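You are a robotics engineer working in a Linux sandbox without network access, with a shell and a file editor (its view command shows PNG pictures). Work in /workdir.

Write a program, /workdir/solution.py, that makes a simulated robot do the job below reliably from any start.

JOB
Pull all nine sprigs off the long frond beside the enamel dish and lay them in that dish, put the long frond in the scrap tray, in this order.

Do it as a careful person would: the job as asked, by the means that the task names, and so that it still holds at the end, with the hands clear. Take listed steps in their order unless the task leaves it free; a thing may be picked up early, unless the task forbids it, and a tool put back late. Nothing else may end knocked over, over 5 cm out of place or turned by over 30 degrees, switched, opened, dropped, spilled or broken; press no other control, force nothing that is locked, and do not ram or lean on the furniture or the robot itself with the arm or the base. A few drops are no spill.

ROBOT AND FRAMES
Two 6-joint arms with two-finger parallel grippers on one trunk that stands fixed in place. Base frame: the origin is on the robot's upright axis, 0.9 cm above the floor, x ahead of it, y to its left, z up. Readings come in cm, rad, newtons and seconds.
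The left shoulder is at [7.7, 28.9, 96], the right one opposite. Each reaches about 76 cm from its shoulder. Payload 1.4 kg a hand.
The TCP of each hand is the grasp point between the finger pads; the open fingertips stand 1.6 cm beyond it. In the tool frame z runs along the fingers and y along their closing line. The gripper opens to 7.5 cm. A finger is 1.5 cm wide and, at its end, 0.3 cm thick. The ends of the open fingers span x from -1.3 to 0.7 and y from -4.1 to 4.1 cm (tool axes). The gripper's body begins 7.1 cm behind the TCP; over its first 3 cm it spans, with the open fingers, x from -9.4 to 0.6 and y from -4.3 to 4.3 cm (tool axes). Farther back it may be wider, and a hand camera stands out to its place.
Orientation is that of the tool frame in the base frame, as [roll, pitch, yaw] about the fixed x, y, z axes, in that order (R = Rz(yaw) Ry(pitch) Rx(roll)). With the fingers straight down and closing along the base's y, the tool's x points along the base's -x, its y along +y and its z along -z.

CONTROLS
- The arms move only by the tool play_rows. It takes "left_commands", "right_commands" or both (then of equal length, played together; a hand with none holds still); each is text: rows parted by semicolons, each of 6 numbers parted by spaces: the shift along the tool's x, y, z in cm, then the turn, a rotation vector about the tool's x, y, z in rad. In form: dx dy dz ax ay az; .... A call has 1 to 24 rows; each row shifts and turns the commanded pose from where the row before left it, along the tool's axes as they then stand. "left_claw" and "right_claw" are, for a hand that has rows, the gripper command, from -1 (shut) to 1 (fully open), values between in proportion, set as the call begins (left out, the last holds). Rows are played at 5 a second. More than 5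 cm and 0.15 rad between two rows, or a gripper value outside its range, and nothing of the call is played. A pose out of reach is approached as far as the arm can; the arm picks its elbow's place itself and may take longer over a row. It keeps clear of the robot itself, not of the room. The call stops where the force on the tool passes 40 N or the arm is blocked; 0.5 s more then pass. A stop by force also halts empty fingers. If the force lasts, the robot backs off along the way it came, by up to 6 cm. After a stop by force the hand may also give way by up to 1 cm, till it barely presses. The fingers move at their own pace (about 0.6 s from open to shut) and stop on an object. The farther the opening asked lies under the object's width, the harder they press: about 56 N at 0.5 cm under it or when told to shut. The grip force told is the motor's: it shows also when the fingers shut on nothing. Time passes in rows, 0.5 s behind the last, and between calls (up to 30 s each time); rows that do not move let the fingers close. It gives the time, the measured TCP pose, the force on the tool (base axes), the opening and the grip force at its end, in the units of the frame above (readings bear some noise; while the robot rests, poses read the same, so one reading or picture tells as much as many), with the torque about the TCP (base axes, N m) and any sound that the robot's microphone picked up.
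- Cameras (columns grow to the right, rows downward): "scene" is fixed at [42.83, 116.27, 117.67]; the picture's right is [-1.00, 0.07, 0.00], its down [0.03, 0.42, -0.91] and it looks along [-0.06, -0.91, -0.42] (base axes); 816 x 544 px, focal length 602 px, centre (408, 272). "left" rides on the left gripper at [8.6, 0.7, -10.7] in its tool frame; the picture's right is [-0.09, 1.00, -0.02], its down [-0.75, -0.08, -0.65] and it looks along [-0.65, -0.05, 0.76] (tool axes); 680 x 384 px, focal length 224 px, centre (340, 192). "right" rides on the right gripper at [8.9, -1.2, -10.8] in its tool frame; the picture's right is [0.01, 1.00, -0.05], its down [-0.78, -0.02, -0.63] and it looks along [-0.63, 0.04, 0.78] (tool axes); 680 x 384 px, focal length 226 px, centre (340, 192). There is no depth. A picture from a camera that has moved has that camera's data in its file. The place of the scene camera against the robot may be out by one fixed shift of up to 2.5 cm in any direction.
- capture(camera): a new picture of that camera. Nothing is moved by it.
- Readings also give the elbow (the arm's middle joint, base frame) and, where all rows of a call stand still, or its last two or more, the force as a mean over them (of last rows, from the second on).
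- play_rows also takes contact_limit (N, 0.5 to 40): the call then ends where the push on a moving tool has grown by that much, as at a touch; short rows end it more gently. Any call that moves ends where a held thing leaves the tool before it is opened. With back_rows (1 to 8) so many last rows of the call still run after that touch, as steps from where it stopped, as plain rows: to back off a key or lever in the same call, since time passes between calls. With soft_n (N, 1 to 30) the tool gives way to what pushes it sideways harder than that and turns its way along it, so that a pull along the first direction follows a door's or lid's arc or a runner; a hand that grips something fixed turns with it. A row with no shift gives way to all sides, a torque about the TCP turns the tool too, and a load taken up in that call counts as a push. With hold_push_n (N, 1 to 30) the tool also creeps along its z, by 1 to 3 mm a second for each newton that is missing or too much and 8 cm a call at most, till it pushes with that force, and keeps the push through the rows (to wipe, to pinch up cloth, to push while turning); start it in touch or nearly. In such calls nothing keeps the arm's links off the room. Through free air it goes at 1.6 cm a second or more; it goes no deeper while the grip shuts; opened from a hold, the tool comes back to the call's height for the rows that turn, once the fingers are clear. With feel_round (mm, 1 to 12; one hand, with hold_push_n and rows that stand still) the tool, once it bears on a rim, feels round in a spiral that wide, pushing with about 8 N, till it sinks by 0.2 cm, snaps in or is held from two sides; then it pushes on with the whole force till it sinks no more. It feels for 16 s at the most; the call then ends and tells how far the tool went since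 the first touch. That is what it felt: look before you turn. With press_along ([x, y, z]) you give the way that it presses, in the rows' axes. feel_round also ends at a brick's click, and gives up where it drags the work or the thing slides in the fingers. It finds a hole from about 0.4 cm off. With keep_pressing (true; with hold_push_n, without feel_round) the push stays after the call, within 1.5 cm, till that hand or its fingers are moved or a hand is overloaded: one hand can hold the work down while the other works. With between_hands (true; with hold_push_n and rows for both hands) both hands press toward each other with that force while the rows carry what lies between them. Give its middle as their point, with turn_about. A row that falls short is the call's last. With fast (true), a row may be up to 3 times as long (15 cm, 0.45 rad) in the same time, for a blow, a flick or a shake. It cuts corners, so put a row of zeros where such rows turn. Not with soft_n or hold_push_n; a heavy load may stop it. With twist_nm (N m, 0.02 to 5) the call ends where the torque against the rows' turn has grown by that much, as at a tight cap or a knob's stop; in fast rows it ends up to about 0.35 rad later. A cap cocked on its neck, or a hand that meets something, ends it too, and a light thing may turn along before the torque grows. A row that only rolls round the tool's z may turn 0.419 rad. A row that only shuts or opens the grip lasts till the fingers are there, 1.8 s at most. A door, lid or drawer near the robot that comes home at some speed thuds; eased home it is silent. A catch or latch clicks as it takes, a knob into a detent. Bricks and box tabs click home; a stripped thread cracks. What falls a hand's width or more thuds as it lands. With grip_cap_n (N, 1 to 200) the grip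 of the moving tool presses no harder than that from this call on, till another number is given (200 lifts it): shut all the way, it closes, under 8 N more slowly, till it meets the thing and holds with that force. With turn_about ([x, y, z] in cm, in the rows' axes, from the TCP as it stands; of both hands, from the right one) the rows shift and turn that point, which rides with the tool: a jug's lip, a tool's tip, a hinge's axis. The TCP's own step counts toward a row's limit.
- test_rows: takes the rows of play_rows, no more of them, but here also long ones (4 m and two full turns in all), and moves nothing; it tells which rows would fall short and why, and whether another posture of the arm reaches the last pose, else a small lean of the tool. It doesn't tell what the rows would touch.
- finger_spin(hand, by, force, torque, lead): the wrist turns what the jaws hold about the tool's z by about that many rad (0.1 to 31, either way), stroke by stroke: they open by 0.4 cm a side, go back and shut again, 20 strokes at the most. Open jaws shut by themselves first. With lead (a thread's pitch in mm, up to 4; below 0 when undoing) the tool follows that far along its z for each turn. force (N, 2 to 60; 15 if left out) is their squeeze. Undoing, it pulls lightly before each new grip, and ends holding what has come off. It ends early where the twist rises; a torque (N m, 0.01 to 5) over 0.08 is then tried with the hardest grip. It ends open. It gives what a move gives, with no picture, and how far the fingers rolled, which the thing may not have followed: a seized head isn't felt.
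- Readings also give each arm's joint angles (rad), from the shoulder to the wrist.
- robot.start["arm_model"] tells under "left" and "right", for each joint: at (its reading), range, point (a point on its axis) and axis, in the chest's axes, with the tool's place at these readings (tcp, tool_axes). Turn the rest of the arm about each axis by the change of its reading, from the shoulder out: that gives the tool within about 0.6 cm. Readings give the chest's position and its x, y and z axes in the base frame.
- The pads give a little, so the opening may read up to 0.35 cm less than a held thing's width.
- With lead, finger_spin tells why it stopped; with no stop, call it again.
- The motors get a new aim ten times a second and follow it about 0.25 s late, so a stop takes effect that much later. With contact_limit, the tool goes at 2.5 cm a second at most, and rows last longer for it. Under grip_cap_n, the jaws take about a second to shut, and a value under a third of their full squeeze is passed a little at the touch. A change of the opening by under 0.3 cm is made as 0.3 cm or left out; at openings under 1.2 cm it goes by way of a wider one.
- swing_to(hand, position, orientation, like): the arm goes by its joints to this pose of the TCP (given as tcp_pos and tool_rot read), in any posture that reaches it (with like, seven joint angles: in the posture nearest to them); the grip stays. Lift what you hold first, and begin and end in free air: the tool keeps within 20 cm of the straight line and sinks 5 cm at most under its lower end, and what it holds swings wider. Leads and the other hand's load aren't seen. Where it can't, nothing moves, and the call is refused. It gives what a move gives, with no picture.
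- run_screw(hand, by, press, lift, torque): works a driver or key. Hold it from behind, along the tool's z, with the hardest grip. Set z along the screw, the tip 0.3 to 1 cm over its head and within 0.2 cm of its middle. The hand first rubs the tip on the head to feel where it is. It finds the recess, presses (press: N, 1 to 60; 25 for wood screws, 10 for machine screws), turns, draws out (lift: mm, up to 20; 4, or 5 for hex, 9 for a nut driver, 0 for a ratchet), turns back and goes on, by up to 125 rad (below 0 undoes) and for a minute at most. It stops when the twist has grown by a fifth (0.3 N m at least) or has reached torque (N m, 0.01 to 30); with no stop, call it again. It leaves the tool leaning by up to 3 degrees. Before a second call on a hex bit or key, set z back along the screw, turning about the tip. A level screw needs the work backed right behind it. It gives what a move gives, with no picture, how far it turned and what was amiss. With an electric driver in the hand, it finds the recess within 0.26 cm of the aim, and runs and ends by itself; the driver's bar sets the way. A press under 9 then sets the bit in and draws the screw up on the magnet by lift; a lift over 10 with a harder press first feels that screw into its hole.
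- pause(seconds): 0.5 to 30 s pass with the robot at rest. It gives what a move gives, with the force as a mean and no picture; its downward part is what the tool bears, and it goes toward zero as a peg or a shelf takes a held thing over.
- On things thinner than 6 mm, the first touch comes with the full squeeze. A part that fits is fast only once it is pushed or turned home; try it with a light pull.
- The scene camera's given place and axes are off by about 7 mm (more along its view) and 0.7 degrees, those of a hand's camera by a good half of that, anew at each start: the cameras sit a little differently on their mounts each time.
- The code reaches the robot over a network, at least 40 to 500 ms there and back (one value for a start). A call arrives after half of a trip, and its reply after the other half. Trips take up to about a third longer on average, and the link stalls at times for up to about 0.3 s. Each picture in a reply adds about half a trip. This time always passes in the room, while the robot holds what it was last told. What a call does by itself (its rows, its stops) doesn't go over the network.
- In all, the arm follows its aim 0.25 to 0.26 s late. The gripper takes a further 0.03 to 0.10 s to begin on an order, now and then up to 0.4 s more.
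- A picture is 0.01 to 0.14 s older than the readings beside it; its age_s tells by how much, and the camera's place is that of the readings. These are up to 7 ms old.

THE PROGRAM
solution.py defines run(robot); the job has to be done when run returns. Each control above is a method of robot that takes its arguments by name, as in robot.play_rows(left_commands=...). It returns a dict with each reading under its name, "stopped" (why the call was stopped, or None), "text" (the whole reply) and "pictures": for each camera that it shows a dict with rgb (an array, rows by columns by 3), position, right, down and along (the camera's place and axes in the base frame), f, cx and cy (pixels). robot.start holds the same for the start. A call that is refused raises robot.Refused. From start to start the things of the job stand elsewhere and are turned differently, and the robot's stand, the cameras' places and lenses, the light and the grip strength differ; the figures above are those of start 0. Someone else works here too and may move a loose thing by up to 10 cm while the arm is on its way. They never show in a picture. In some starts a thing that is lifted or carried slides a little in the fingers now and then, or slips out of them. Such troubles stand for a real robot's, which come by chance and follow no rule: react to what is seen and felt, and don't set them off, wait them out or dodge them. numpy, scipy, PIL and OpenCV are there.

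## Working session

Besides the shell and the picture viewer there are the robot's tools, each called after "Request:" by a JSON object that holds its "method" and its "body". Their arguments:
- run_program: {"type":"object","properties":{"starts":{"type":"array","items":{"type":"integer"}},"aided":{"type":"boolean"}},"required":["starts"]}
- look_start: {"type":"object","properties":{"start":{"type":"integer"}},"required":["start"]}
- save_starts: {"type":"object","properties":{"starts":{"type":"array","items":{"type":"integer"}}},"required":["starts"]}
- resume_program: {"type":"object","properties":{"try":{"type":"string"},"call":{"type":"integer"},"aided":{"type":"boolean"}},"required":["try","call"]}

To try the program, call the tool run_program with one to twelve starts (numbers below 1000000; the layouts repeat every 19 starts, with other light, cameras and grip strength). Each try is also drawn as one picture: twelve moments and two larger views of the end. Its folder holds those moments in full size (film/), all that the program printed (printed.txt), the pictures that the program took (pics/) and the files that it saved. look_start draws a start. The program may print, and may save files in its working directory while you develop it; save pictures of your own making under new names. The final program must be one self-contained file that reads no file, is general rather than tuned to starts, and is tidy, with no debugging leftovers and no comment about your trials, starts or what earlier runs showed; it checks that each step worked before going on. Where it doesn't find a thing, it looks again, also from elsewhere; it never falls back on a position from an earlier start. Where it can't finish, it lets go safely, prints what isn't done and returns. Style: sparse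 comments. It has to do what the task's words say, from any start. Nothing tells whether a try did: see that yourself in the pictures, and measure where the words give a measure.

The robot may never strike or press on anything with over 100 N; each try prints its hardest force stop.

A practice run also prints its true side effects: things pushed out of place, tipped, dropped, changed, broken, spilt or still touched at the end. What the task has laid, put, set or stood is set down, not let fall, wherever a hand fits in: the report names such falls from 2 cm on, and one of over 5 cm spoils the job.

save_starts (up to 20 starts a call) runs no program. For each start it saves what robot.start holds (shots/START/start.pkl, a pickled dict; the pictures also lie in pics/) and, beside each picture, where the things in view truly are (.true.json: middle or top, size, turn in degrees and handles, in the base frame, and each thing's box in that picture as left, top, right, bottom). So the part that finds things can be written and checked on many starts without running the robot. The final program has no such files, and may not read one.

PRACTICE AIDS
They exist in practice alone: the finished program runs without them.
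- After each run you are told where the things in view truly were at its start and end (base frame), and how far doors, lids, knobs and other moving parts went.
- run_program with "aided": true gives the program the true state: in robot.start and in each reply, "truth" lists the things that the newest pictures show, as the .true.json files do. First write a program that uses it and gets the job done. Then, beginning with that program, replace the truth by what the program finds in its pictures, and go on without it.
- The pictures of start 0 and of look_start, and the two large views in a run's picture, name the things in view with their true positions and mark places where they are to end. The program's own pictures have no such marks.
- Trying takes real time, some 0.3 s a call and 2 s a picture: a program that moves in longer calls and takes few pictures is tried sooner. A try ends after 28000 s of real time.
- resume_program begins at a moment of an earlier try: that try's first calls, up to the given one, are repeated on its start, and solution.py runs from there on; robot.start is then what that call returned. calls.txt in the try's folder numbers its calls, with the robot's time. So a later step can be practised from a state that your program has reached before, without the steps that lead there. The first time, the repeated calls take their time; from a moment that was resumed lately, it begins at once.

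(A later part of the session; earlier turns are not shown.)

```bash
cd /workdir; ls; ls dev parts; wc parts/*; cat parts/p5*
```

```text
dev
old
parts
pics
runs
shots
solution.py
start0
v
dev:
base.py
build.py
dense.py
e1.py
e10.py
e11.py
e12.py
e2.py
e3.py
e4.py
e5.py
e6.py
e7.py
e8.py
e9.py
ed.py
env.py
ev.py
exp_lib.py
hdr.py
lag.py
mock.py
mont.py
n.sh
reach.py
rect.py
see.py
sfm.py
snap.py
t1.py
t10.py
t11.py
t12.py
t13.py
t14.py
t15.py
t16.py
t17.py
t18.py
t19.py
t2.py
t20.py
t21.py
t22.py
t23.py
t24.py
t25.py
t26.py
t27.py
t28.py
t3.py
t4.py
t5.py
t6.py
t7.py
t8.py
t9.py
top.py
wrap.py

parts:
p1_geom.py
p2_arm.py
p3_vessel.py
p4_frond.py
p5_plan.py
p6_job.py
  225  1054  8467 parts/p1_geom.py
  217  1033  9948 parts/p2_arm.py
  208  1207 10582 parts/p3_vessel.py
  269  1853 15648 parts/p4_frond.py
  202  1593 12305 parts/p5_plan.py
  543  2668 26543 parts/p6_job.py
 1664  9408 83493 total
# ---------------------------------------------------------------- planning

# Heights over the bench: of a held frond, and of fingertips that cross the dish's rim or stay inside it.
CARRY_HEIGHT, CROSSING_HEIGHT, HOVER_HEIGHT = 4.6, 4.3, 3.5
FINGER_THICKNESS = 0.7


class Grasp:
    """A tool pose in the frame of the thing that it takes."""

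    def __init__(self, tool, width, opening, cost):
        self.tool, self.width, self.opening, self.cost = tool, width, opening, cost
        self.tips = tool(FINGERTIP)


def edge_grasps(hull, middle, others, side_leans=(0,)):
    """Ways to take a flat convex piece by its edges, with the fingers clear of other points."""
    edge, ways = polygon_points(hull), []
    for yaw in np.radians(np.arange(-180, 180, 7.5)):
        frame = Pose.level(lifted(middle), yaw)
        own, near, options = frame.inverse(edge), frame.inverse(others), []
        for along in np.arange(-1.5, 1.6, 0.25):
            cuts = [own[np.abs(own[:, 0] - along - step) < 0.1, 1] for step in (-0.9, 0, 0.9)]
            if min(len(cut) for cut in cuts) < 2:
                continue
            sides = np.array([(cut.min(), cut.max()) for cut in cuts])
            centre, width = (sides.max() + sides.min()) / 2, np.ptp(sides)
            abreast = np.abs(near[:, 0] - along) < 1.25 + 0.4 * near[:, 2]
            beside = np.abs(near[abreast, 1] - centre).min(initial=9) - width / 2
            gap = min((FULL_OPENING - width) / 2, (beside - FINGER_THICKNESS) / 2, 1.2)
            slopes = (sides[2] - sides[0]) / 1.8
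            if gap > 0.35:
                cost = 6 * (slopes ** 2).sum() + 0.2 * along ** 2 + 4 * (1.2 - gap) ** 2 + 0.2 * width
                options.append((cost, width, width + 2 * gap, yaw, *frame([along, centre, 1.0])))
        ways += sorted(options)[:1]
    return [Grasp(hand_at(spot, yaw, lean, side_lean, PAD), width, opening, cost + lean + 30 * side_lean ** 2)
            for cost, width, opening, yaw, *spot in sorted(ways)[:12]
            for lean, side_lean in itertools.product((0.25, 0.4, 0.55, 0.7), side_leans)]


def stem_grasp(along, yaw, lean, side_lean, below, cost):
    """A grasp across the stem whose lowest finger corner comes that far below the stem."""
    tool = hand_at([along, 0, STEM_RADIUS], yaw, lean, side_lean)
    lowest = tool([[x, 0, FINGERTIP[2]] for x in (-1.3, 0.7)])[:, 2].min()
    down = unit(np.cross([1, 0, 0], tool.R[:, 1]))
    return Grasp(tool.shifted(-(lowest + below) * down / down[2]), 2 * STEM_RADIUS, 2.4, cost)


def butt_grasps():
    """Holds on a lying frond that keep the hand and its camera as far from the sprigs as they can."""
    return [stem_grasp(along, -np.pi, lean, side_lean, 0, lean + 2 * abs(side_lean) + 20 * side_lean ** 2 + 0.3 * along)
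            for along in (2.1, 3.0) for lean in np.arange(-0.55, 0.61, 0.05)
            for side_lean in np.arange(-0.28, 0.29, 0.04)]


def air_grasps(places, leans):
    return [stem_grasp(along, -np.pi, lean, side_lean, 0.8, 0.3 * i + 0.5 * j + 2 * abs(side_lean))
            for i, along in enumerate(places) for j, lean in enumerate(leans) for side_lean in (0, 0.2, 0.4)]


def middle_grasps():
    return [stem_grasp(STEM_LENGTH / 2 + off, yaw, lean, side_lean, 0, 0.2 * abs(off) - lean + 3 * abs(side_lean))
            for off, yaw, lean, side_lean
            in itertools.product((0, -4, 4, 8), (0, -np.pi), (0, 0.15, 0.3), (0, -0.13, 0.13, -0.26, 0.26))]


def upright(hold):
    """A hold about the stem's middle, with the hand facing along x and not leaning aside."""
    R = rot(np.pi * (hold.R[1, 1] < 0) * UP) @ rot([-np.arctan(hold.R[2, 1] / hold.R[1, 1]), 0, 0])
    return Pose(-R @ STEM_MIDDLE, R) @ hold


class Site:
    """The dish and the tray on a free strip of bench, which has tall things along its far side."""

    def __init__(self):
        self.dish, self.tray = Dish(), Tray()
        self.strip = self.near_end = None

    def is_clear(self, tool, opening):
        shape = HandShape(opening)
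        along, aside, up = self.strip.inverse(tool(shape.points)).T
        behind = (along > -25) & (aside < -np.interp(up, (4, 9), (14, 11))) & (up < 16)
        rims = np.vstack([vessel.pose(vessel.edge) for vessel in (self.dish, self.tray)])
        return up.min() > 0.3 and not behind.any() and shape.distance(tool, rims) > 0.4

    def plan_meeting(self, holder, in_hand, taker, grasps, outline):
        """Where one arm should hold the frond for the other: (cost, frond's pose, grasp), or None.

        A sprig comes over a free part of the dish if it can, the stem over bare bench.
        """
        hold, now, dish = in_hand.inverse, holder.pose @ in_hand, self.dish
        corners = lifted(convex(outline[:, :2]))
        for_sprig = any(grasp.width > 1 for grasp in grasps)
        height = CARRY_HEIGHT if for_sprig else max(CARRY_HEIGHT, CROSSING_HEIGHT - hold(FINGER_POINT)[2])
        local = plane_grid((-39, 2), (-9, 12.1), 1 / 1.5, height).reshape(-1, 3)
        spots, outside = dish.pose(local), dish.edge_distance(local)

        def crowding(grasp):
            holding, taking = HandShape(2 * STEM_RADIUS), HandShape(grasp.opening)
            apart = min(min(taking.distance(tool, hold(holding.points)), holding.distance(hold, tool(taking.points)))
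                        for tool in (grasp.tool, grasp.tool.shifted(5 * UP)))
            return grasp.cost + 1.5 * max(3 - apart, 0) ** 2 if apart > 1.3 else np.inf

        best = (np.inf, None, None)
        for least, grasp in sorted(((crowding(grasp), grasp) for grasp in grasps), key=lambda item: item[0]):
            options = []
            for yaw in self.strip.yaw + np.radians(np.arange(-54, 55, 6)) if least < best[0] else ():
                R = rot(yaw * UP)
                butts = spots - R @ (grasp.tips * [1, 1, 0])
                slack = np.minimum(holder.chain.slack(butts + R @ hold.p, R @ hold.R),
                                   taker.chain.slack(butts + R @ grasp.tool.p, R @ grasp.tool.R))
                farthest = self.strip.inverse(butts[:, None] + corners @ R.T)[..., 1].min(1)
                astray = self.strip.inverse(butts + R @ [STEM_LENGTH / 3, 0, 0])[:, 1]
                backdrop = local + 3 * heading(yaw + hand_yaw(grasp.tool) - dish.pose.yaw)
                exposure = np.clip(outside + 5, 0, 5) if for_sprig else 0.3 * np.clip(4 - outside, 0, 20)
                holding = dish.pose.inverse(butts + R @ hold(FINGER_POINT))
                exposure += 6 * (dish.edge_distance(holding) < 2) * (holding[:, 2] < CROSSING_HEIGHT - 0.1)
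                cost = (least + exposure + 1.3 * np.clip(5 - dish.room(backdrop), 0, 5)
                        + 0.03 * astray ** 2 + 1.5 * np.maximum(astray - 8, 0)
                        + 8 * np.maximum(0.3 - slack, 0) + 0.02 * np.linalg.norm(butts - now.p, axis=1)
                        + np.where((slack > 0.12) & (farthest > -13), 0, np.inf))
                options += [(cost[i], Pose(butts[i], R)) for i in np.argsort(cost)[:8] if cost[i] < best[0]]
            for cost, pose in sorted(options, key=lambda option: option[0]):
                if self.is_clear(pose @ grasp.tool, grasp.opening) and self.is_clear(pose @ hold, 1.0):
                    best = (cost, pose, grasp)
                    break
        return best if best[1] else None

    def plan_laying(self, arm, grasp, hull):
        """Tool pose in the dish's frame for a held sprig: on free floor, filling the dish from its far end."""
        dish, centre, edge = self.dish, lifted(hull.mean(0)), polygon_points(hull, 1.0)
        hold = squared(grasp.tool)
        fingers = hold([[x, y * (grasp.width / 2 + 0.3), 1.6] for x in (-1.3, 0.7) for y in (-1, 1)])
        footprint = np.vstack([edge, (edge[::3] + centre) / 2, fingers]) - centre
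        spots = plane_grid((-10.2, 10.3), (-6, 6.1), 1 / 0.6).reshape(-1, 3)
        outward = heading(arm.bearing(dish.pose.p) - dish.pose.yaw - np.pi / 2)
        options = []
        for yaw in np.radians(np.arange(0, 360, 10)):
            points = spots[:, None] + footprint @ rot(yaw * UP).T
            inside = dish.edge_distance(points).max(1) < -1.8
            overlap = np.clip(1 - dish.room(points) / 0.5, 0, 1).mean(1)
            packing = -spots[:, 0] - 0.5 * points[..., 0].min(1) - 0.25 * np.abs(spots[:, 1]) + 120 * overlap
            for tilt in (0, 0.1, 0.2):
                R = rot(tilt * outward) @ rot(yaw * UP)
                height = dish.floor + np.maximum(0.15 - (footprint @ R[2]).min(), np.minimum(6 * overlap, 1.5))
                places = spots + R @ (hold.p - centre) + height[:, None] * UP
                slack = arm.chain.slack(dish.pose(places), dish.pose.R @ R @ hold.R)
                cost = packing + 12 * tilt + np.where(inside & (slack > 0.1), 0, np.inf)
                options += [(cost[i], Pose(places[i], R @ hold.R))
                            for i in np.argsort(cost)[:20] if cost[i] < np.inf]
        tools = (tool for _, tool in sorted(options, key=lambda option: option[0]))
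        return next((tool for tool in tools if self.is_clear(dish.pose @ tool, grasp.width + 0.5)), None)

    def plan_rest(self, arm, hold):
        """Pose for a held frond over the strip, as far back from the dish as is needed or can be reached."""
        for back, yaw in itertools.product(range(43, 10, -2), (0, -0.15, -0.3, -0.45)):
            along = self.strip.inverse(self.dish.pose.p)[0] - back
            pose = self.strip @ Pose.level([along, 1, CARRY_HEIGHT], yaw) @ Pose([-14, 0, 0])
            if arm.slack(pose @ hold) > 0.08:
                return pose
        raise Setback("the frond can't be drawn back from the dish")

    def plan_scrapping(self, arm, hold):
        """Tool pose in the tray's frame that lays a stem, held in that way, along the tray's middle."""
        for roll in sorted(np.arange(-0.7, 0.71, 0.1), key=abs):
            tool = Pose((self.tray.floor + STEM_RADIUS) * UP, rot([roll, 0, 0])) @ upright(hold)
            tool = tool.shifted(max(self.tray.floor + 0.3 - tool(FINGERTIP)[2], 0) * UP)
            if arm.slack(self.tray.pose @ tool) > 0.12 and self.is_clear(self.tray.pose @ tool, 1.0):
                return tool
        return None

    def resting_pose(self, pose):
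        """How a bare stem comes to lie there on the bench, the dish and the tray."""
        along = np.linspace(-STEM_LENGTH / 2, STEM_LENGTH / 2, 67)
        middle = Pose.level(lifted(pose(STEM_MIDDLE)[:2], self.strip.p[2]), pose.yaw)
        support = np.zeros(len(along))
        for vessel, filling in ((self.dish, 1.5), (self.tray, 0)):
            distance = vessel.edge_distance((vessel.pose.inverse @ middle)(np.outer(along, [1, 0, 0])))
            support += np.where(distance < -0.7, vessel.floor + filling, vessel.height * (distance < 0))
        height, slope = min(((support - slope * along).max(), slope) for slope in np.linspace(-0.25, 0.25, 51))
        return middle @ Pose(height * UP, rot([0, -slope, 0])) @ Pose([-STEM_LENGTH / 2, 0, 0])

    def stray_leaves(self, view, centre, radius):
        """Leaves of a single sprig that lies near a spot, outside the dish or on its rim; or None."""
        per_cm = 5
        grid = centre + plane_grid(*[(-radius - 10, radius + 10)] * 2, per_cm, SPRIG_HEIGHT / 2)
        leafy = np.nan_to_num(view.sample(view.unhidden(view.leaf), grid)) > 0.55
        leafy = cv2.morphologyEx(np.uint8(leafy), cv2.MORPH_OPEN, disc(1)) > 0
        leafy &= self.strip.inverse(grid)[..., 0] > self.near_end + 4
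        outside = np.float32(leafy & (self.dish.edge_distance(self.dish.pose.inverse(grid)) > 0)) / per_cm ** 2
        close, wide = (cv2.filter2D(outside, -1, disc(reach * per_cm)) for reach in (3, 10))
        likely = (close > 3.5) & (wide < 60) & (np.linalg.norm(grid - centre, axis=-1) < radius)
        likely &= (np.abs(self.strip.inverse(grid)[..., 1]) < 16) & (unit(view.camera.p - grid)[..., 2] > 0.5)
        note("   strays?", close.max(), wide.max(), likely.any())  #dbg
        if not likely.any():
            return None
        spot, points = grid[likely][blur(outside, 1.5 * per_cm)[likely].argmax()], grid[leafy]
        for reach in (3, 3.3, 3.6):
            leaves = points[np.linalg.norm(points - spot, axis=1) < reach]
            spot = leaves.mean(0)
        return leaves
```

```bash
cd /workdir; cat parts/p6*
```

```text
# ---------------------------------------------------------------- the job

SPRIG_GRIP, FIRST_STEM_GRIP, STEM_GRIP = 1.5, 7, 45
# How far the frond may be from its expected pose: along, across, up; roll, pitch, yaw.
SLIGHT_DOUBT = np.array([0.8, 0.8, 0.5, 0.05, 0.03, 0.04])
WIDE_DOUBT = np.array([2.0, 2.0, 2.0, 0.15, 0.1, 0.1])
# Which of these a picture of the bare stem can tell.
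FROM_ABOVE, FROM_BEHIND, FROM_ASIDE = np.maximum([[1, 1, 0, 0, 0, 1], [0, 1, 0, 0, 0, 1], [1, 1, 0, 0, 1, 0]], 0.02)
MOST_STEPS, MOST_SETBACKS_IN_A_ROW, MOST_TRIES, MOST_SEARCHES = 70, 5, 3, 6


class Job:
    def __init__(self, robot):
        self.left, self.right = Arm(robot, "left"), Arm(robot, "right")
        self.left.other, self.right.other = self.right, self.left
        self.site = Site()
        self.dish, self.tray = self.site.dish, self.site.tray
        self.frond = self.holder = self.placing = self.load = None
        self.attached = list(range(len(SPRIG_ROOTS)))
        self.tries = np.zeros(len(SPRIG_ROOTS))
        self.laid = self.setbacks = self.searches = 0
        self.located = self.gathered = False

    @property
    def bench(self):
        return self.dish.pose.p[2]

    @property
    def frond_pose(self):
        """While a hand holds the frond, its placing is kept in that hand's frame."""
        return self.holder.pose @ self.placing if self.holder else self.placing

    @property
    def scrapped(self):
        if self.holder or not (self.gathered and self.located):
            return False
        ends = (self.tray.pose.inverse @ self.placing)([[0, 0, 0], [STEM_LENGTH, 0, 0]])
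        return self.tray.edge_distance(ends).max() < 0 and ends[:, 2].max() < self.tray.height / 2

    def set_frond(self, pose, holder):
        self.holder, self.placing = holder, holder.pose.inverse @ pose if holder else pose

    def check_hold(self):
        if self.holder and self.holder.empty:
            self.set_frond(self.holder.last_full @ self.placing, None)
            raise Setback("the frond slipped out of the hand")

    # ---- finding things

    def find_dish(self):
        arm, heights = self.left, (71, 73, 75, 77, 79)
        pose = None if self.setbacks else self.dish.find(arm.look(), heights)
        for y in (10, 35, -10):
            pose = pose or self.dish.find(arm.look_at([45, y, 75], 0, 36), heights)
        if pose is None:
            raise Setback("the dish wasn't found")
        views = arm.calibrate([arm.look_at(pose.p, yaw, height + 2 * self.setbacks)
                               for yaw, height in ((-0.7, 26), (0, 30), (0.5, 26))])
        poses = [self.dish.find(view, heights) for view in views]
        if None in poses:
            raise Setback("the dish wasn't seen from every side")
        skew, self.dish.pose = wrist_skew(views, poses)
        arm.skew = arm.skew + skew
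        note("dish", truth_error(self.dish.pose, name="enamel dish"))  #dbg

    def find_tray(self):
        arm, height = self.left, 30 + 2 * self.setbacks
        for beyond in (41, 52, 30):
            self.tray.pose = self.tray.find(arm.look_at(self.dish.pose.p + [0, beyond, 0], 0, height + 3), [self.bench])
            if self.tray.pose and self.tray.follow(arm.look_at(self.tray.pose.p, self.tray.pose.yaw - np.pi / 2, height)):
                note("tray", truth_error(self.tray.pose, name="scrap tray"))  #dbg
                return
        self.tray.pose = None
        raise Setback("the scrap tray wasn't found")

    def search_frond(self, near):
        """Rough pose of the lying frond, and the arm that looks at it."""
        for aside in (0, -13, 13, -30, 30):
            spot = lifted(near[:2] + [0, aside], self.bench)
            arm = self.left if spot[1] > 0 and self.frond else self.right
            if abs(arm.other.pose.p[1] - spot[1]) < 35:
                arm.other.park(self.bench + 20)
            view = arm.look_at(spot, 0, 30 + 2 * self.setbacks, 0.4)
            if self.frond:
                self.follow_nearer_vessel(view)
            self.dish.mark_clutter(view)
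            rough = spot_frond(view, spot, self.attached, self.placing and self.placing.yaw)
            if rough:
                return rough, arm
        raise Setback("the frond wasn't found")

    def learn_frond(self):
        rough, arm = self.search_frond(self.dish.pose.p - [0, 40, 0])
        middle = rough([18, 0, 0])
        rough = spot_frond(arm.look_at(middle, rough.yaw - 1.0, 28), middle, self.attached)
        if rough is None:
            raise Setback("the frond wasn't found")
        stations = ((0, (5, 16, 26, 36)), (-np.pi / 2, (31, 13)), (-np.pi, (35, 25, 15, 4)))
        views = [arm.look_at(rough([along, 0, 0]), rough.yaw + turn, 20, 0.4)
                 for turn, places in stations for along in places]
        self.frond = Frond(arm.calibrate(views), rough)
        arm.skew = arm.skew + self.frond.skew
        self.set_frond(self.frond.pose, None)
        self.located = True
        row = self.tray.pose.p - middle
        self.site.strip = Pose.level(self.dish.pose.p, np.arctan2(row[1], row[0]))
        self.site.near_end = self.site.strip.inverse(self.frond.pose.p)[0]
        note("learnt", truth_error(self.frond.pose))  #dbg

    def locate_frond(self):
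        self.placing, arm = self.search_frond(self.placing(STEM_MIDDLE))
        view = arm.look_at(self.placing(STEM_MIDDLE), self.placing.yaw % np.pi - np.pi / 2, 26)
        self.follow_nearer_vessel(view)
        for _ in range(2):
            if self.attached:
                self.sight_frond(view, WIDE_DOUBT)
            else:
                self.sight_stem(view, WIDE_DOUBT * FROM_ABOVE)
                self.placing = self.site.resting_pose(self.placing)
        self.located = True
        note("located", truth_error(self.placing), "in tray frame", (self.tray.pose.inverse @ self.placing)([[0, 0, 0], [33, 0, 0]]).ravel(), "tray", truth_error(self.tray.pose, name="scrap tray"))  #dbg

    def sight(self, view, doubt, guesses, least_fit):
        """Bring the frond's pose up to date from a picture; guesses are lists of the sprigs that it may have."""
        self.check_hold()
        about = self.placing.inverse(FINGERTIP) if self.holder else STEM_MIDDLE
        for sprigs in guesses:
            pose, fit = self.frond.track(view, self.frond_pose, sprigs, about, doubt)
            note("    sight", fit, "x", self.frond.last[0][:3], np.degrees(self.frond.last[0][3:]).round(1), truth_error(pose), "tilt", np.degrees(pose.R[2, :2]).round(1))  #dbg
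            if fit > least_fit:
                return self.set_frond(pose, self.holder)
        raise Setback("the frond isn't where it was expected")

    def sight_stem(self, view, doubt):
        self.dish.mark_clutter(view)
        self.sight(view, doubt, [[]], 0.55)

    def sight_frond(self, view, doubt=SLIGHT_DOUBT, least_fit=0.6):
        self.dish.mark_clutter(view)
        guesses = [self.attached] + [self.sprigs_seen(view)] * bool(self.holder)
        self.sight(view, doubt * (1 if guesses[-1] else FROM_BEHIND), guesses, least_fit)
        if self.sprigs_seen(view) != self.attached: note("ATTACHED", self.attached, "->", self.sprigs_seen(view), self.frond.leafiness(view, self.frond_pose))  #dbg
        self.attached = self.sprigs_seen(view)

    def sprigs_seen(self, view):
        return [sprig for sprig, leafy in enumerate(self.frond.leafiness(view, self.frond_pose))
                if (not leafy < 0.1 if sprig in self.attached else leafy > 0.25 and self.tries[sprig] < MOST_TRIES)]

    def follow_nearer_vessel(self, view):
        min(self.dish, self.tray, key=lambda vessel: np.linalg.norm(vessel.pose.p - view.tool.p)).follow(view)

    def follow_dish(self, arm, view):
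        """Keep up with the dish; if it has gone from the picture, look from higher up."""
        if not self.dish.follow(view):
            for aside in (0, 12, -12):
                if self.dish.follow(arm.look_at(self.dish.pose.p + [0, aside, 0], 0, 28)):
                    raise Setback("the dish was moved")
            raise Setback("the dish wasn't found")

    def survey(self):
        """Draw the frond back, and look over it and the dish from above."""
        self.draw_back()
        view = self.left.look_at(self.dish.pose([-15, 1, 0]), self.site.strip.yaw - 1.7, 33, 0.44)
        self.follow_dish(self.left, view)
        self.dish.take_stock(view)
        self.check_hold()
        try:
            self.sight_frond(view)
        except Setback:
            if self.setbacks < 1 and self.attached:
                self.sight_frond(self.holder.look(), WIDE_DOUBT)
                self.sight_frond(view)
            elif len(self.attached) > 2:
                raise
        return view

    # ---- handling the frond

    def line_up(self, arm, grasp, above, within):
        """Bring the hand to a height over a grasp on the frond, by its own camera."""
        goal = (self.frond_pose @ grasp.tool).shifted(above * UP)
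        # A lying frond may have been pushed along, so that one pair of sprigs passes for the next.
        least_fit = 0.86 - 0.04 * self.setbacks if self.attached and not self.holder else 0.6
        for _ in range(5):
            arm.settle(goal, within=0.68 * within)
            if arm is self.left and grasp.width < 1:
                self.sight_stem(arm.look(), SLIGHT_DOUBT * FROM_BEHIND)
            else:
                self.sight_frond(arm.look(), least_fit=least_fit)
            goal = (self.frond_pose @ grasp.tool).shifted(above * UP)
            miss = goal.inverse(arm.pose(FINGERTIP)) - FINGERTIP
            note("   line_up", above, miss, np.degrees(rotvec(goal.R.T @ arm.pose.R)).round(1))  #dbg
            if abs(miss[1]) < within and np.linalg.norm(miss) < 2.5 * within:
                return goal
        raise Setback(f"the {arm.side} hand didn't come into line")

    def close_in(self, arm, grasp, above=0.0):
        arm.settle(self.line_up(arm, grasp, 3.6 - above, 0.6), within=0.2, tries=2)
        self.line_up(arm, grasp, above, 0.15)

    def grip_stem(self, arm):
        pose = self.frond_pose
        if not 0.1 < arm.grip(FIRST_STEM_GRIP) < 1.0:
            raise Setback(f"the {arm.side} hand missed the stem")
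        note("   width", arm.opening)  #dbg
        return pose

    def pick_up_frond(self):
        pose, self.located = self.frond_pose, False
        options = [(grasp.cost + 10, self.right, grasp) for grasp in butt_grasps()]
        if not self.attached:
            options += [(grasp.cost + 5 * (not self.site.is_clear((pose @ grasp.tool).shifted(UP), grasp.opening)),
                         self.left, grasp) for grasp in middle_grasps() if self.left.slack(pose @ grasp.tool) > 0
                        and self.site.plan_scrapping(self.left, grasp.tool)]
        options = [(cost, arm, grasp) for cost, arm, grasp in options if arm.slack((pose @ grasp.tool).shifted(2 * UP)) > 0.03]
        if not options:
            raise Setback("the frond is out of reach")
        _, arm, grasp = min(options, key=lambda option: option[0])
        note("pick", arm.side, grasp.tips, grasp.tool.R[:, 2])  #dbg
        if np.linalg.norm(arm.other.pose.p - pose(grasp.tips)) < 45:
            arm.other.park(self.bench + 20)
        arm.move((pose @ grasp.tool).shifted(6 * UP))
        arm.open(grasp.opening)
        self.close_in(arm, grasp, 0.4)
        arm.touch_down((self.frond_pose @ grasp.tool).p[2] - 0.6)
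        self.set_frond(self.grip_stem(arm), arm)
        tip_up = -0.03 * bool(self.attached) * pose.R[:, 1]
        arm.move(arm.aim.turned(tip_up, arm.aim(FINGERTIP)).shifted(1.5 * UP), 3)
        arm.grip(STEM_GRIP)
        arm.shift(max(self.bench + CARRY_HEIGHT - self.frond_pose(grasp.tips * [1, 0, 0])[2], 0) * UP)
        self.sight_frond(arm.look())

    def carry_frond(self, pose):
        """Level the frond at the new height where it is, then take it there."""
        now, hold = self.frond_pose, self.placing.inverse
        if now([[0, 0, 0], [STEM_LENGTH, 8, 0], [STEM_LENGTH, -8, 0]])[:, 2].min() < pose.p[2] - 0.7:
            self.holder.settle(Pose.level(lifted(now.p[:2], pose.p[2]), now.yaw) @ hold, within=0.3, tries=2)
        self.holder.settle(pose @ hold, 12, within=0.3, tries=2)

    def draw_back(self, through=None):
        """Take the frond away from the dish; given a spot, the stem keeps running through that."""
        if self.holder is not self.right:
            return
        now, hold = self.frond_pose, self.placing.inverse
        rest = self.site.plan_rest(self.holder, hold)
        if through is not None:
            way = [Pose.level(butt, np.arctan2(*(through - butt)[1::-1])) @ hold
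                   for butt in np.linspace(now.p, rest.p, 7)[1:]]
            self.holder.move(way[-1], 12, way[:-1])
        elif np.linalg.norm(rest.p - now.p) > 4:
            self.carry_frond(rest)

    def plan_meeting(self, grasps):
        outline = self.frond.outline(self.attached)
        return self.site.plan_meeting(self.holder, self.placing, self.holder.other, grasps, outline)

    def meet(self, pose, grasp):
        """Bring the frond to a pose and the free hand over the grasp; who makes room goes first."""
        arm = self.holder.other
        note("MEET", arm.side, self.attached[-1:], "cost", grasp.cost, "at", self.dish.pose.inverse(pose(grasp.tips)), np.degrees(pose.yaw), "tips", grasp.tips, np.degrees(hand_yaw(grasp.tool)), grasp.tool.R[2, :2], "w", grasp.width, grasp.opening)  #dbg
        nearing = ((pose @ self.placing.inverse).p - self.holder.pose.p) @ (arm.pose.p - self.holder.pose.p) > 0
        tool = pose @ grasp.tool
        over_tip = None
        if arm is self.left and grasp.width < 1:
            over_tip = arm.viewpoint(pose([STEM_LENGTH, 0, 0]), hand_yaw(tool), 23)
            tool = pose @ hand_at([STEM_LENGTH - 5, 6, 3], -np.pi / 2, 0.6)
        if not nearing:
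            self.carry_frond(pose)
        arm.move(tool.shifted(6 * UP))
        arm.open(grasp.opening)
        if nearing:
            self.carry_frond(pose)
        if over_tip:
            self.sight_stem(arm.look(), WIDE_DOUBT * FROM_ASIDE)
            # Coming from the same side to the look and to the grasp takes up the joints' play alike.
            arm.move(over_tip, via=[over_tip.shifted(4 * pose.R[:, 0])])
            self.sight_stem(arm.look(), WIDE_DOUBT * FROM_ABOVE)
        self.close_in(arm, grasp)

    def hand_over(self, grasps):
        giver, taker = self.holder, self.holder.other
        plan = self.plan_meeting(grasps)
        if plan is None:
            raise Setback("the hands can't meet on the stem")
        self.meet(*plan[1:])
        if self.setbacks:
            taker.shift(-0.7 * min(self.setbacks, 2) * UP)
        pose = self.grip_stem(taker)
        taker.grip(STEM_GRIP)
        self.set_frond(pose, taker)
        giver.open(3)
        giver.shift(8 * np.sign((giver.pose.p - taker.pose.p) @ pose.R[:, 0]) * pose.R[:, 0] + 7 * UP, 8)

    def take_butt_back(self):
        self.hand_over(air_grasps([2.1], (-0.85, -0.7)))

    # ---- sprigs

    def pluck(self):
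        self.survey()
        if not self.attached:
            return
        arm, sprig = self.left, self.attached[-1]
        hull, others = self.frond.hulls[sprig], self.frond.outline(self.attached[:-1])
        plan = self.plan_meeting(edge_grasps(hull, self.frond.leaves[sprig].mean(0)[:2], others, (0, -0.15, 0.15, -0.3, 0.3)))
        note("plan", sprig, plan and plan[0])  #dbg
        steep_hold = self.placing.R[2, 0] < 0.6
        if sprig < 6 and steep_hold and (plan is None or plan[0] > 12):
            bare = max(self.frond.hulls[i][:, 0].max() for i in self.attached) + 5
            return self.hand_over(air_grasps([min(bare + more, STEM_LENGTH - 1.5) for more in (0, 3, 6, 9)], (0.3, 0.5)))
        if plan is None:
            raise Setback("the hands can't meet at the next sprig")
        _, pose, grasp = plan
        self.meet(pose, grasp)
        if sprig not in self.attached:
            raise Setback("the next sprig is no longer on the frond")
        outward = self.frond_pose.R @ lifted(unit(SPRIG_MIDDLES[sprig] - SPRIG_ROOTS[sprig]))
        away = squared(arm.aim).shifted(2.4 * outward)
        self.pull_off(sprig, grasp, outward)
        self.load = arm, grasp, hull
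        arm.move(away, 6, [Pose(lifted(away.p[:2], arm.aim.p[2]), arm.aim.R)])
        self.tries[sprig] = MOST_TRIES
        self.draw_back(self.frond_pose(grasp.tips * [1, -0.4, 0]))

    def pull_off(self, sprig, grasp, outward):
        """Pinch the sprig between the left fingers and pull it up, or else outward, till it pops off."""
        arm = self.left
        start, pops = arm.aim, arm.pops
        effort = self.tries[sprig] = min(self.tries[sprig] + 1, MOST_TRIES)
        with contextlib.suppress(Setback):
            arm.grip(SPRIG_GRIP * effort)
            width = arm.opening  #dbg
            for pull in ((0.9 + 1.1 * effort) * UP, 0 * UP, (3 + effort / 2) * outward):
                if arm.pops == pops and not arm.empty:
                    arm.move(start.shifted(pull), 3)
            note("   width", width, arm.opening, "pull", arm.aim.p - start.p)  #dbg
        if arm.pops > pops or (arm.empty and effort > 1):
            self.attached.remove(sprig)
        if arm.pops == pops or arm.empty:
            arm.open(grasp.opening)
            raise Setback("no sprig came away in the fingers")

    def lay(self):
        arm, grasp, hull = self.load

        def check_load():
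            if arm.opening < 0.3:
                self.load = None
                raise Setback("a sprig slipped out of the hand")

        check_load()
        self.draw_back()
        if self.holder is None:
            arm.other.park(self.bench + 20)
        place = self.site.plan_laying(arm, grasp, hull)
        if place is None:
            raise Setback("no place in the dish is within reach")
        note("  LAY", place(FINGERTIP), np.degrees(hand_yaw(self.dish.pose @ place)), place.R[2, 2])  #dbg
        planned = self.dish.pose @ place
        if self.dish.edge_distance(self.dish.pose.inverse(arm.pose.p)) > -3.5:
            arm.settle(hovering(squared(arm.aim), self.bench + CROSSING_HEIGHT), within=0.5, tries=1)
            arm.move(hovering(planned, self.bench + CROSSING_HEIGHT), 12)
        arm.settle(hovering(planned, self.bench + HOVER_HEIGHT), 12, within=0.6)
        self.follow_dish(arm, arm.look())
        tool = self.dish.pose @ place
        if np.linalg.norm(tool.p - planned.p) > 2.5:
            raise Setback("the dish was moved")
        arm.settle(hovering(tool, self.bench + HOVER_HEIGHT), within=0.35, tries=2)
        arm.settle(tool, within=0.3, tries=1)
        check_load()
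        note("   release", arm.pose.p - tool.p, arm.opening)  #dbg
        self.load = None
        self.laid += 1
        arm.open(max(arm.opening + 1.0, grasp.width + 0.4))
        arm.shift(7 * UP, 8)

    def gather(self):
        """Look for a sprig that has come to lie outside the dish, and pick it up."""
        if self.holder is self.left:
            self.bring_stem()
        arm = self.holder.other
        if arm is self.left:
            view = self.survey()
        else:
            view = arm.look_at(self.dish.pose.p, 0, 28, 0.42)
            self.follow_dish(arm, view)
        if self.attached:
            return
        leaves = self.site.stray_leaves(view, self.dish.pose.p, 21)
        for along in (-26, -46):
            if leaves is None and self.laid < len(SPRIG_ROOTS):
                spot = self.site.strip([along, 0, 0])
                view = arm.look_at(spot, 0, 28, 0.42) if arm is self.right else view
                leaves = self.site.stray_leaves(view, spot, 18)
        self.searches += 1
        if leaves is not None and self.searches < MOST_SEARCHES:
            if self.pick_up_sprig(arm, leaves):
                return
            if arm is self.left:
                return self.take_stem_over()
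        if leaves is not None:
            print("Not done: a sprig outside the dish couldn't be picked up.")
        self.gathered = True

    def pick_up_sprig(self, arm, leaves):
        """False if the arm can't reach it."""
        bench = Pose(self.bench * UP)
        rim = bench.inverse(self.dish.pose(self.dish.edge))
        grasp = None
        for height in (10, 4.5, 4.5):
            hull, middle = convex(leaves[:, :2]), leaves[:, :2].mean(0)
            grasps = edge_grasps(hull, middle, rim, (0, -0.15, 0.15)) or edge_grasps(hull, middle, rim[:0])
            note("STRAY", arm.side, self.dish.pose.inverse(leaves.mean(0)), len(leaves), len(grasps))  #dbg
            grasps.sort(key=lambda way: way.cost + (3 * np.abs(way.tool.R - grasp.tool.R).max() if grasp else 0))
            grasp = next((way for way in grasps if arm.slack(bench @ way.tool) > 0.06
                          and self.site.is_clear((bench @ way.tool).shifted(3 * UP), way.opening)), None)
            if grasp is None:
                return False
            arm.open(grasp.opening)
            arm.settle((bench @ grasp.tool).shifted(height * UP), 12, within=0.3)
            leaves = self.site.stray_leaves(arm.look(), lifted(middle, self.bench), 4)
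            if leaves is None:
                raise Setback("a loose sprig went out of sight")
        tool = bench @ grasp.tool
        on_rim = self.dish.edge_distance(self.dish.pose.inverse(tool.p)) < 2.5
        arm.settle(tool.shifted((3.5 if on_rim else 1.2) * UP), within=0.3, tries=1)
        arm.touch_down(tool.p[2])
        if arm.grip(SPRIG_GRIP) < 0.5:
            raise Setback("the fingers shut on no sprig")
        self.load = arm, grasp, hull
        self.laid -= self.laid == len(SPRIG_ROOTS)
        arm.move(hovering(arm.aim, self.bench + CROSSING_HEIGHT), 6)
        return True

    # ---- the stem

    def take_stem_over(self):
        grasps = air_grasps(STEM_LENGTH / 2 + np.arange(0, 10, 3), (0.3, 0.15, 0.45))
        self.hand_over([grasp for grasp in grasps if self.site.plan_scrapping(self.left, grasp.tool)])

    def bring_stem(self):
        """Carry the stem to where the camera sees the tray's near end; gives the tool's pose in the tray."""
        arm, hold, strip = self.left, self.placing.inverse, self.site.strip
        place = self.site.plan_scrapping(arm, hold)
        if place is None:
            raise Setback("the scrap tray is out of reach")
        self.right.park(self.bench + 20)
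        short = self.tray.pose @ place.shifted([-14, 0, 4.6])
        if np.linalg.norm(short.p - arm.pose.p) > 3:
            arm.settle(Pose(lifted(arm.pose.p[:2], short.p[2]), arm.aim.R), within=0.4, tries=2)
        for along, yaw in ((-6, -np.pi / 2), (6, -0.5)):
            turning = strip @ Pose.level([along, 5, 0], yaw) @ upright(hold)
            if hand_yaw(turning) - hand_yaw(arm.pose) > 0.3 and strip.inverse(arm.pose.p)[0] < along:
                arm.move(Pose(lifted(turning.p[:2], short.p[2] + 0.4), turning.R), 12)
        arm.settle(short, 10, within=0.6, tries=1)
        self.check_hold()
        return place

    def scrap_stem(self):
        arm, place = self.left, self.bring_stem()
        planned = self.tray.pose @ place
        if not self.tray.follow(arm.look()):
            self.tray.follow(arm.look_at(self.tray.pose([-6, 0, 0]), self.tray.pose.yaw - 1.0, 34))
            raise Setback("the scrap tray wasn't where it was expected")
        note("tray", truth_error(self.tray.pose, name="scrap tray"), "stem", truth_error(self.frond_pose))  #dbg
        tool = self.tray.pose @ place
        if np.linalg.norm(tool.p - planned.p) > 3:
            raise Setback("the scrap tray was moved")
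        arm.settle(tool.shifted(4.6 * UP), 10, within=0.25)
        arm.settle(tool.shifted(0.4 * UP), within=0.3, tries=1)
        arm.touch_down(tool.p[2] - 0.3)
        note("stem", truth_error(self.frond_pose))  #dbg
        self.check_hold()
        self.set_frond(self.frond_pose, None)
        arm.open(2.0)
        arm.shift(8 * UP, 8)

    # ---- the order of work

    def next_step(self):
        if self.frond is None:
            return self.learn_frond if self.tray.pose else self.find_tray if self.dish.pose else self.find_dish
        if self.load:
            return self.lay
        if self.holder is None:
            return self.pick_up_frond if self.located else self.locate_frond
        if self.attached:
            return self.pluck if self.holder is self.right else self.take_butt_back
        if not self.gathered:
            return self.gather
        return self.scrap_stem if self.holder is self.left else self.take_stem_over

    def back_off(self):
        for arm in (self.left, self.right):
            laden = self.load and self.load[0] is arm
            rise = self.bench + (6 if laden else 14) - arm.pose.p[2] if self.dish.pose else 0
            if arm is not self.holder and rise > 1:
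                if not laden:
                    arm.open(max(arm.opening, 2.5))
                arm.shift(rise * UP, 8)

    def work(self):
        for _ in range(MOST_STEPS):
            try:
                self.check_hold()
                if self.setbacks:
                    self.back_off()
                note("==", self.next_step().__name__)  #dbg
                self.next_step()()
                self.setbacks = 0
            except Setback as setback:
                note("SETBACK", setback)  #dbg
                self.setbacks += 1
                if self.setbacks > MOST_SETBACKS_IN_A_ROW:
                    raise
            if self.scrapped:
                return
        raise Setback("too many steps had to be repeated")

    def let_go(self):
        """Set down whatever the hands hold, and take them clear."""
        self.back_off()
        with contextlib.suppress(Setback):
            self.draw_back()
        for arm in {self.holder, self.load and self.load[0]} - {None}:
            arm.shift(min(self.bench + 5.5 - arm.pose.p[2], 0) * UP)
            arm.touch_down(self.bench + 2)
            arm.open(arm.opening + 1.5)
        self.holder = self.load = None
        self.back_off()


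def run(robot):
    job = Job(robot)
    STATE["job"] = job  #dbg
    try:
        job.work()
    except (Setback, robot.Refused) as trouble:
        note("FAILED", trouble)  #dbg
        sprigs = "" if job.gathered else "not all sprigs are in the dish, and "
        print(f"Not done: {sprigs}the frond isn't in the scrap tray ({trouble}).")
        with contextlib.suppress(Setback, robot.Refused):
            job.let_go()
```

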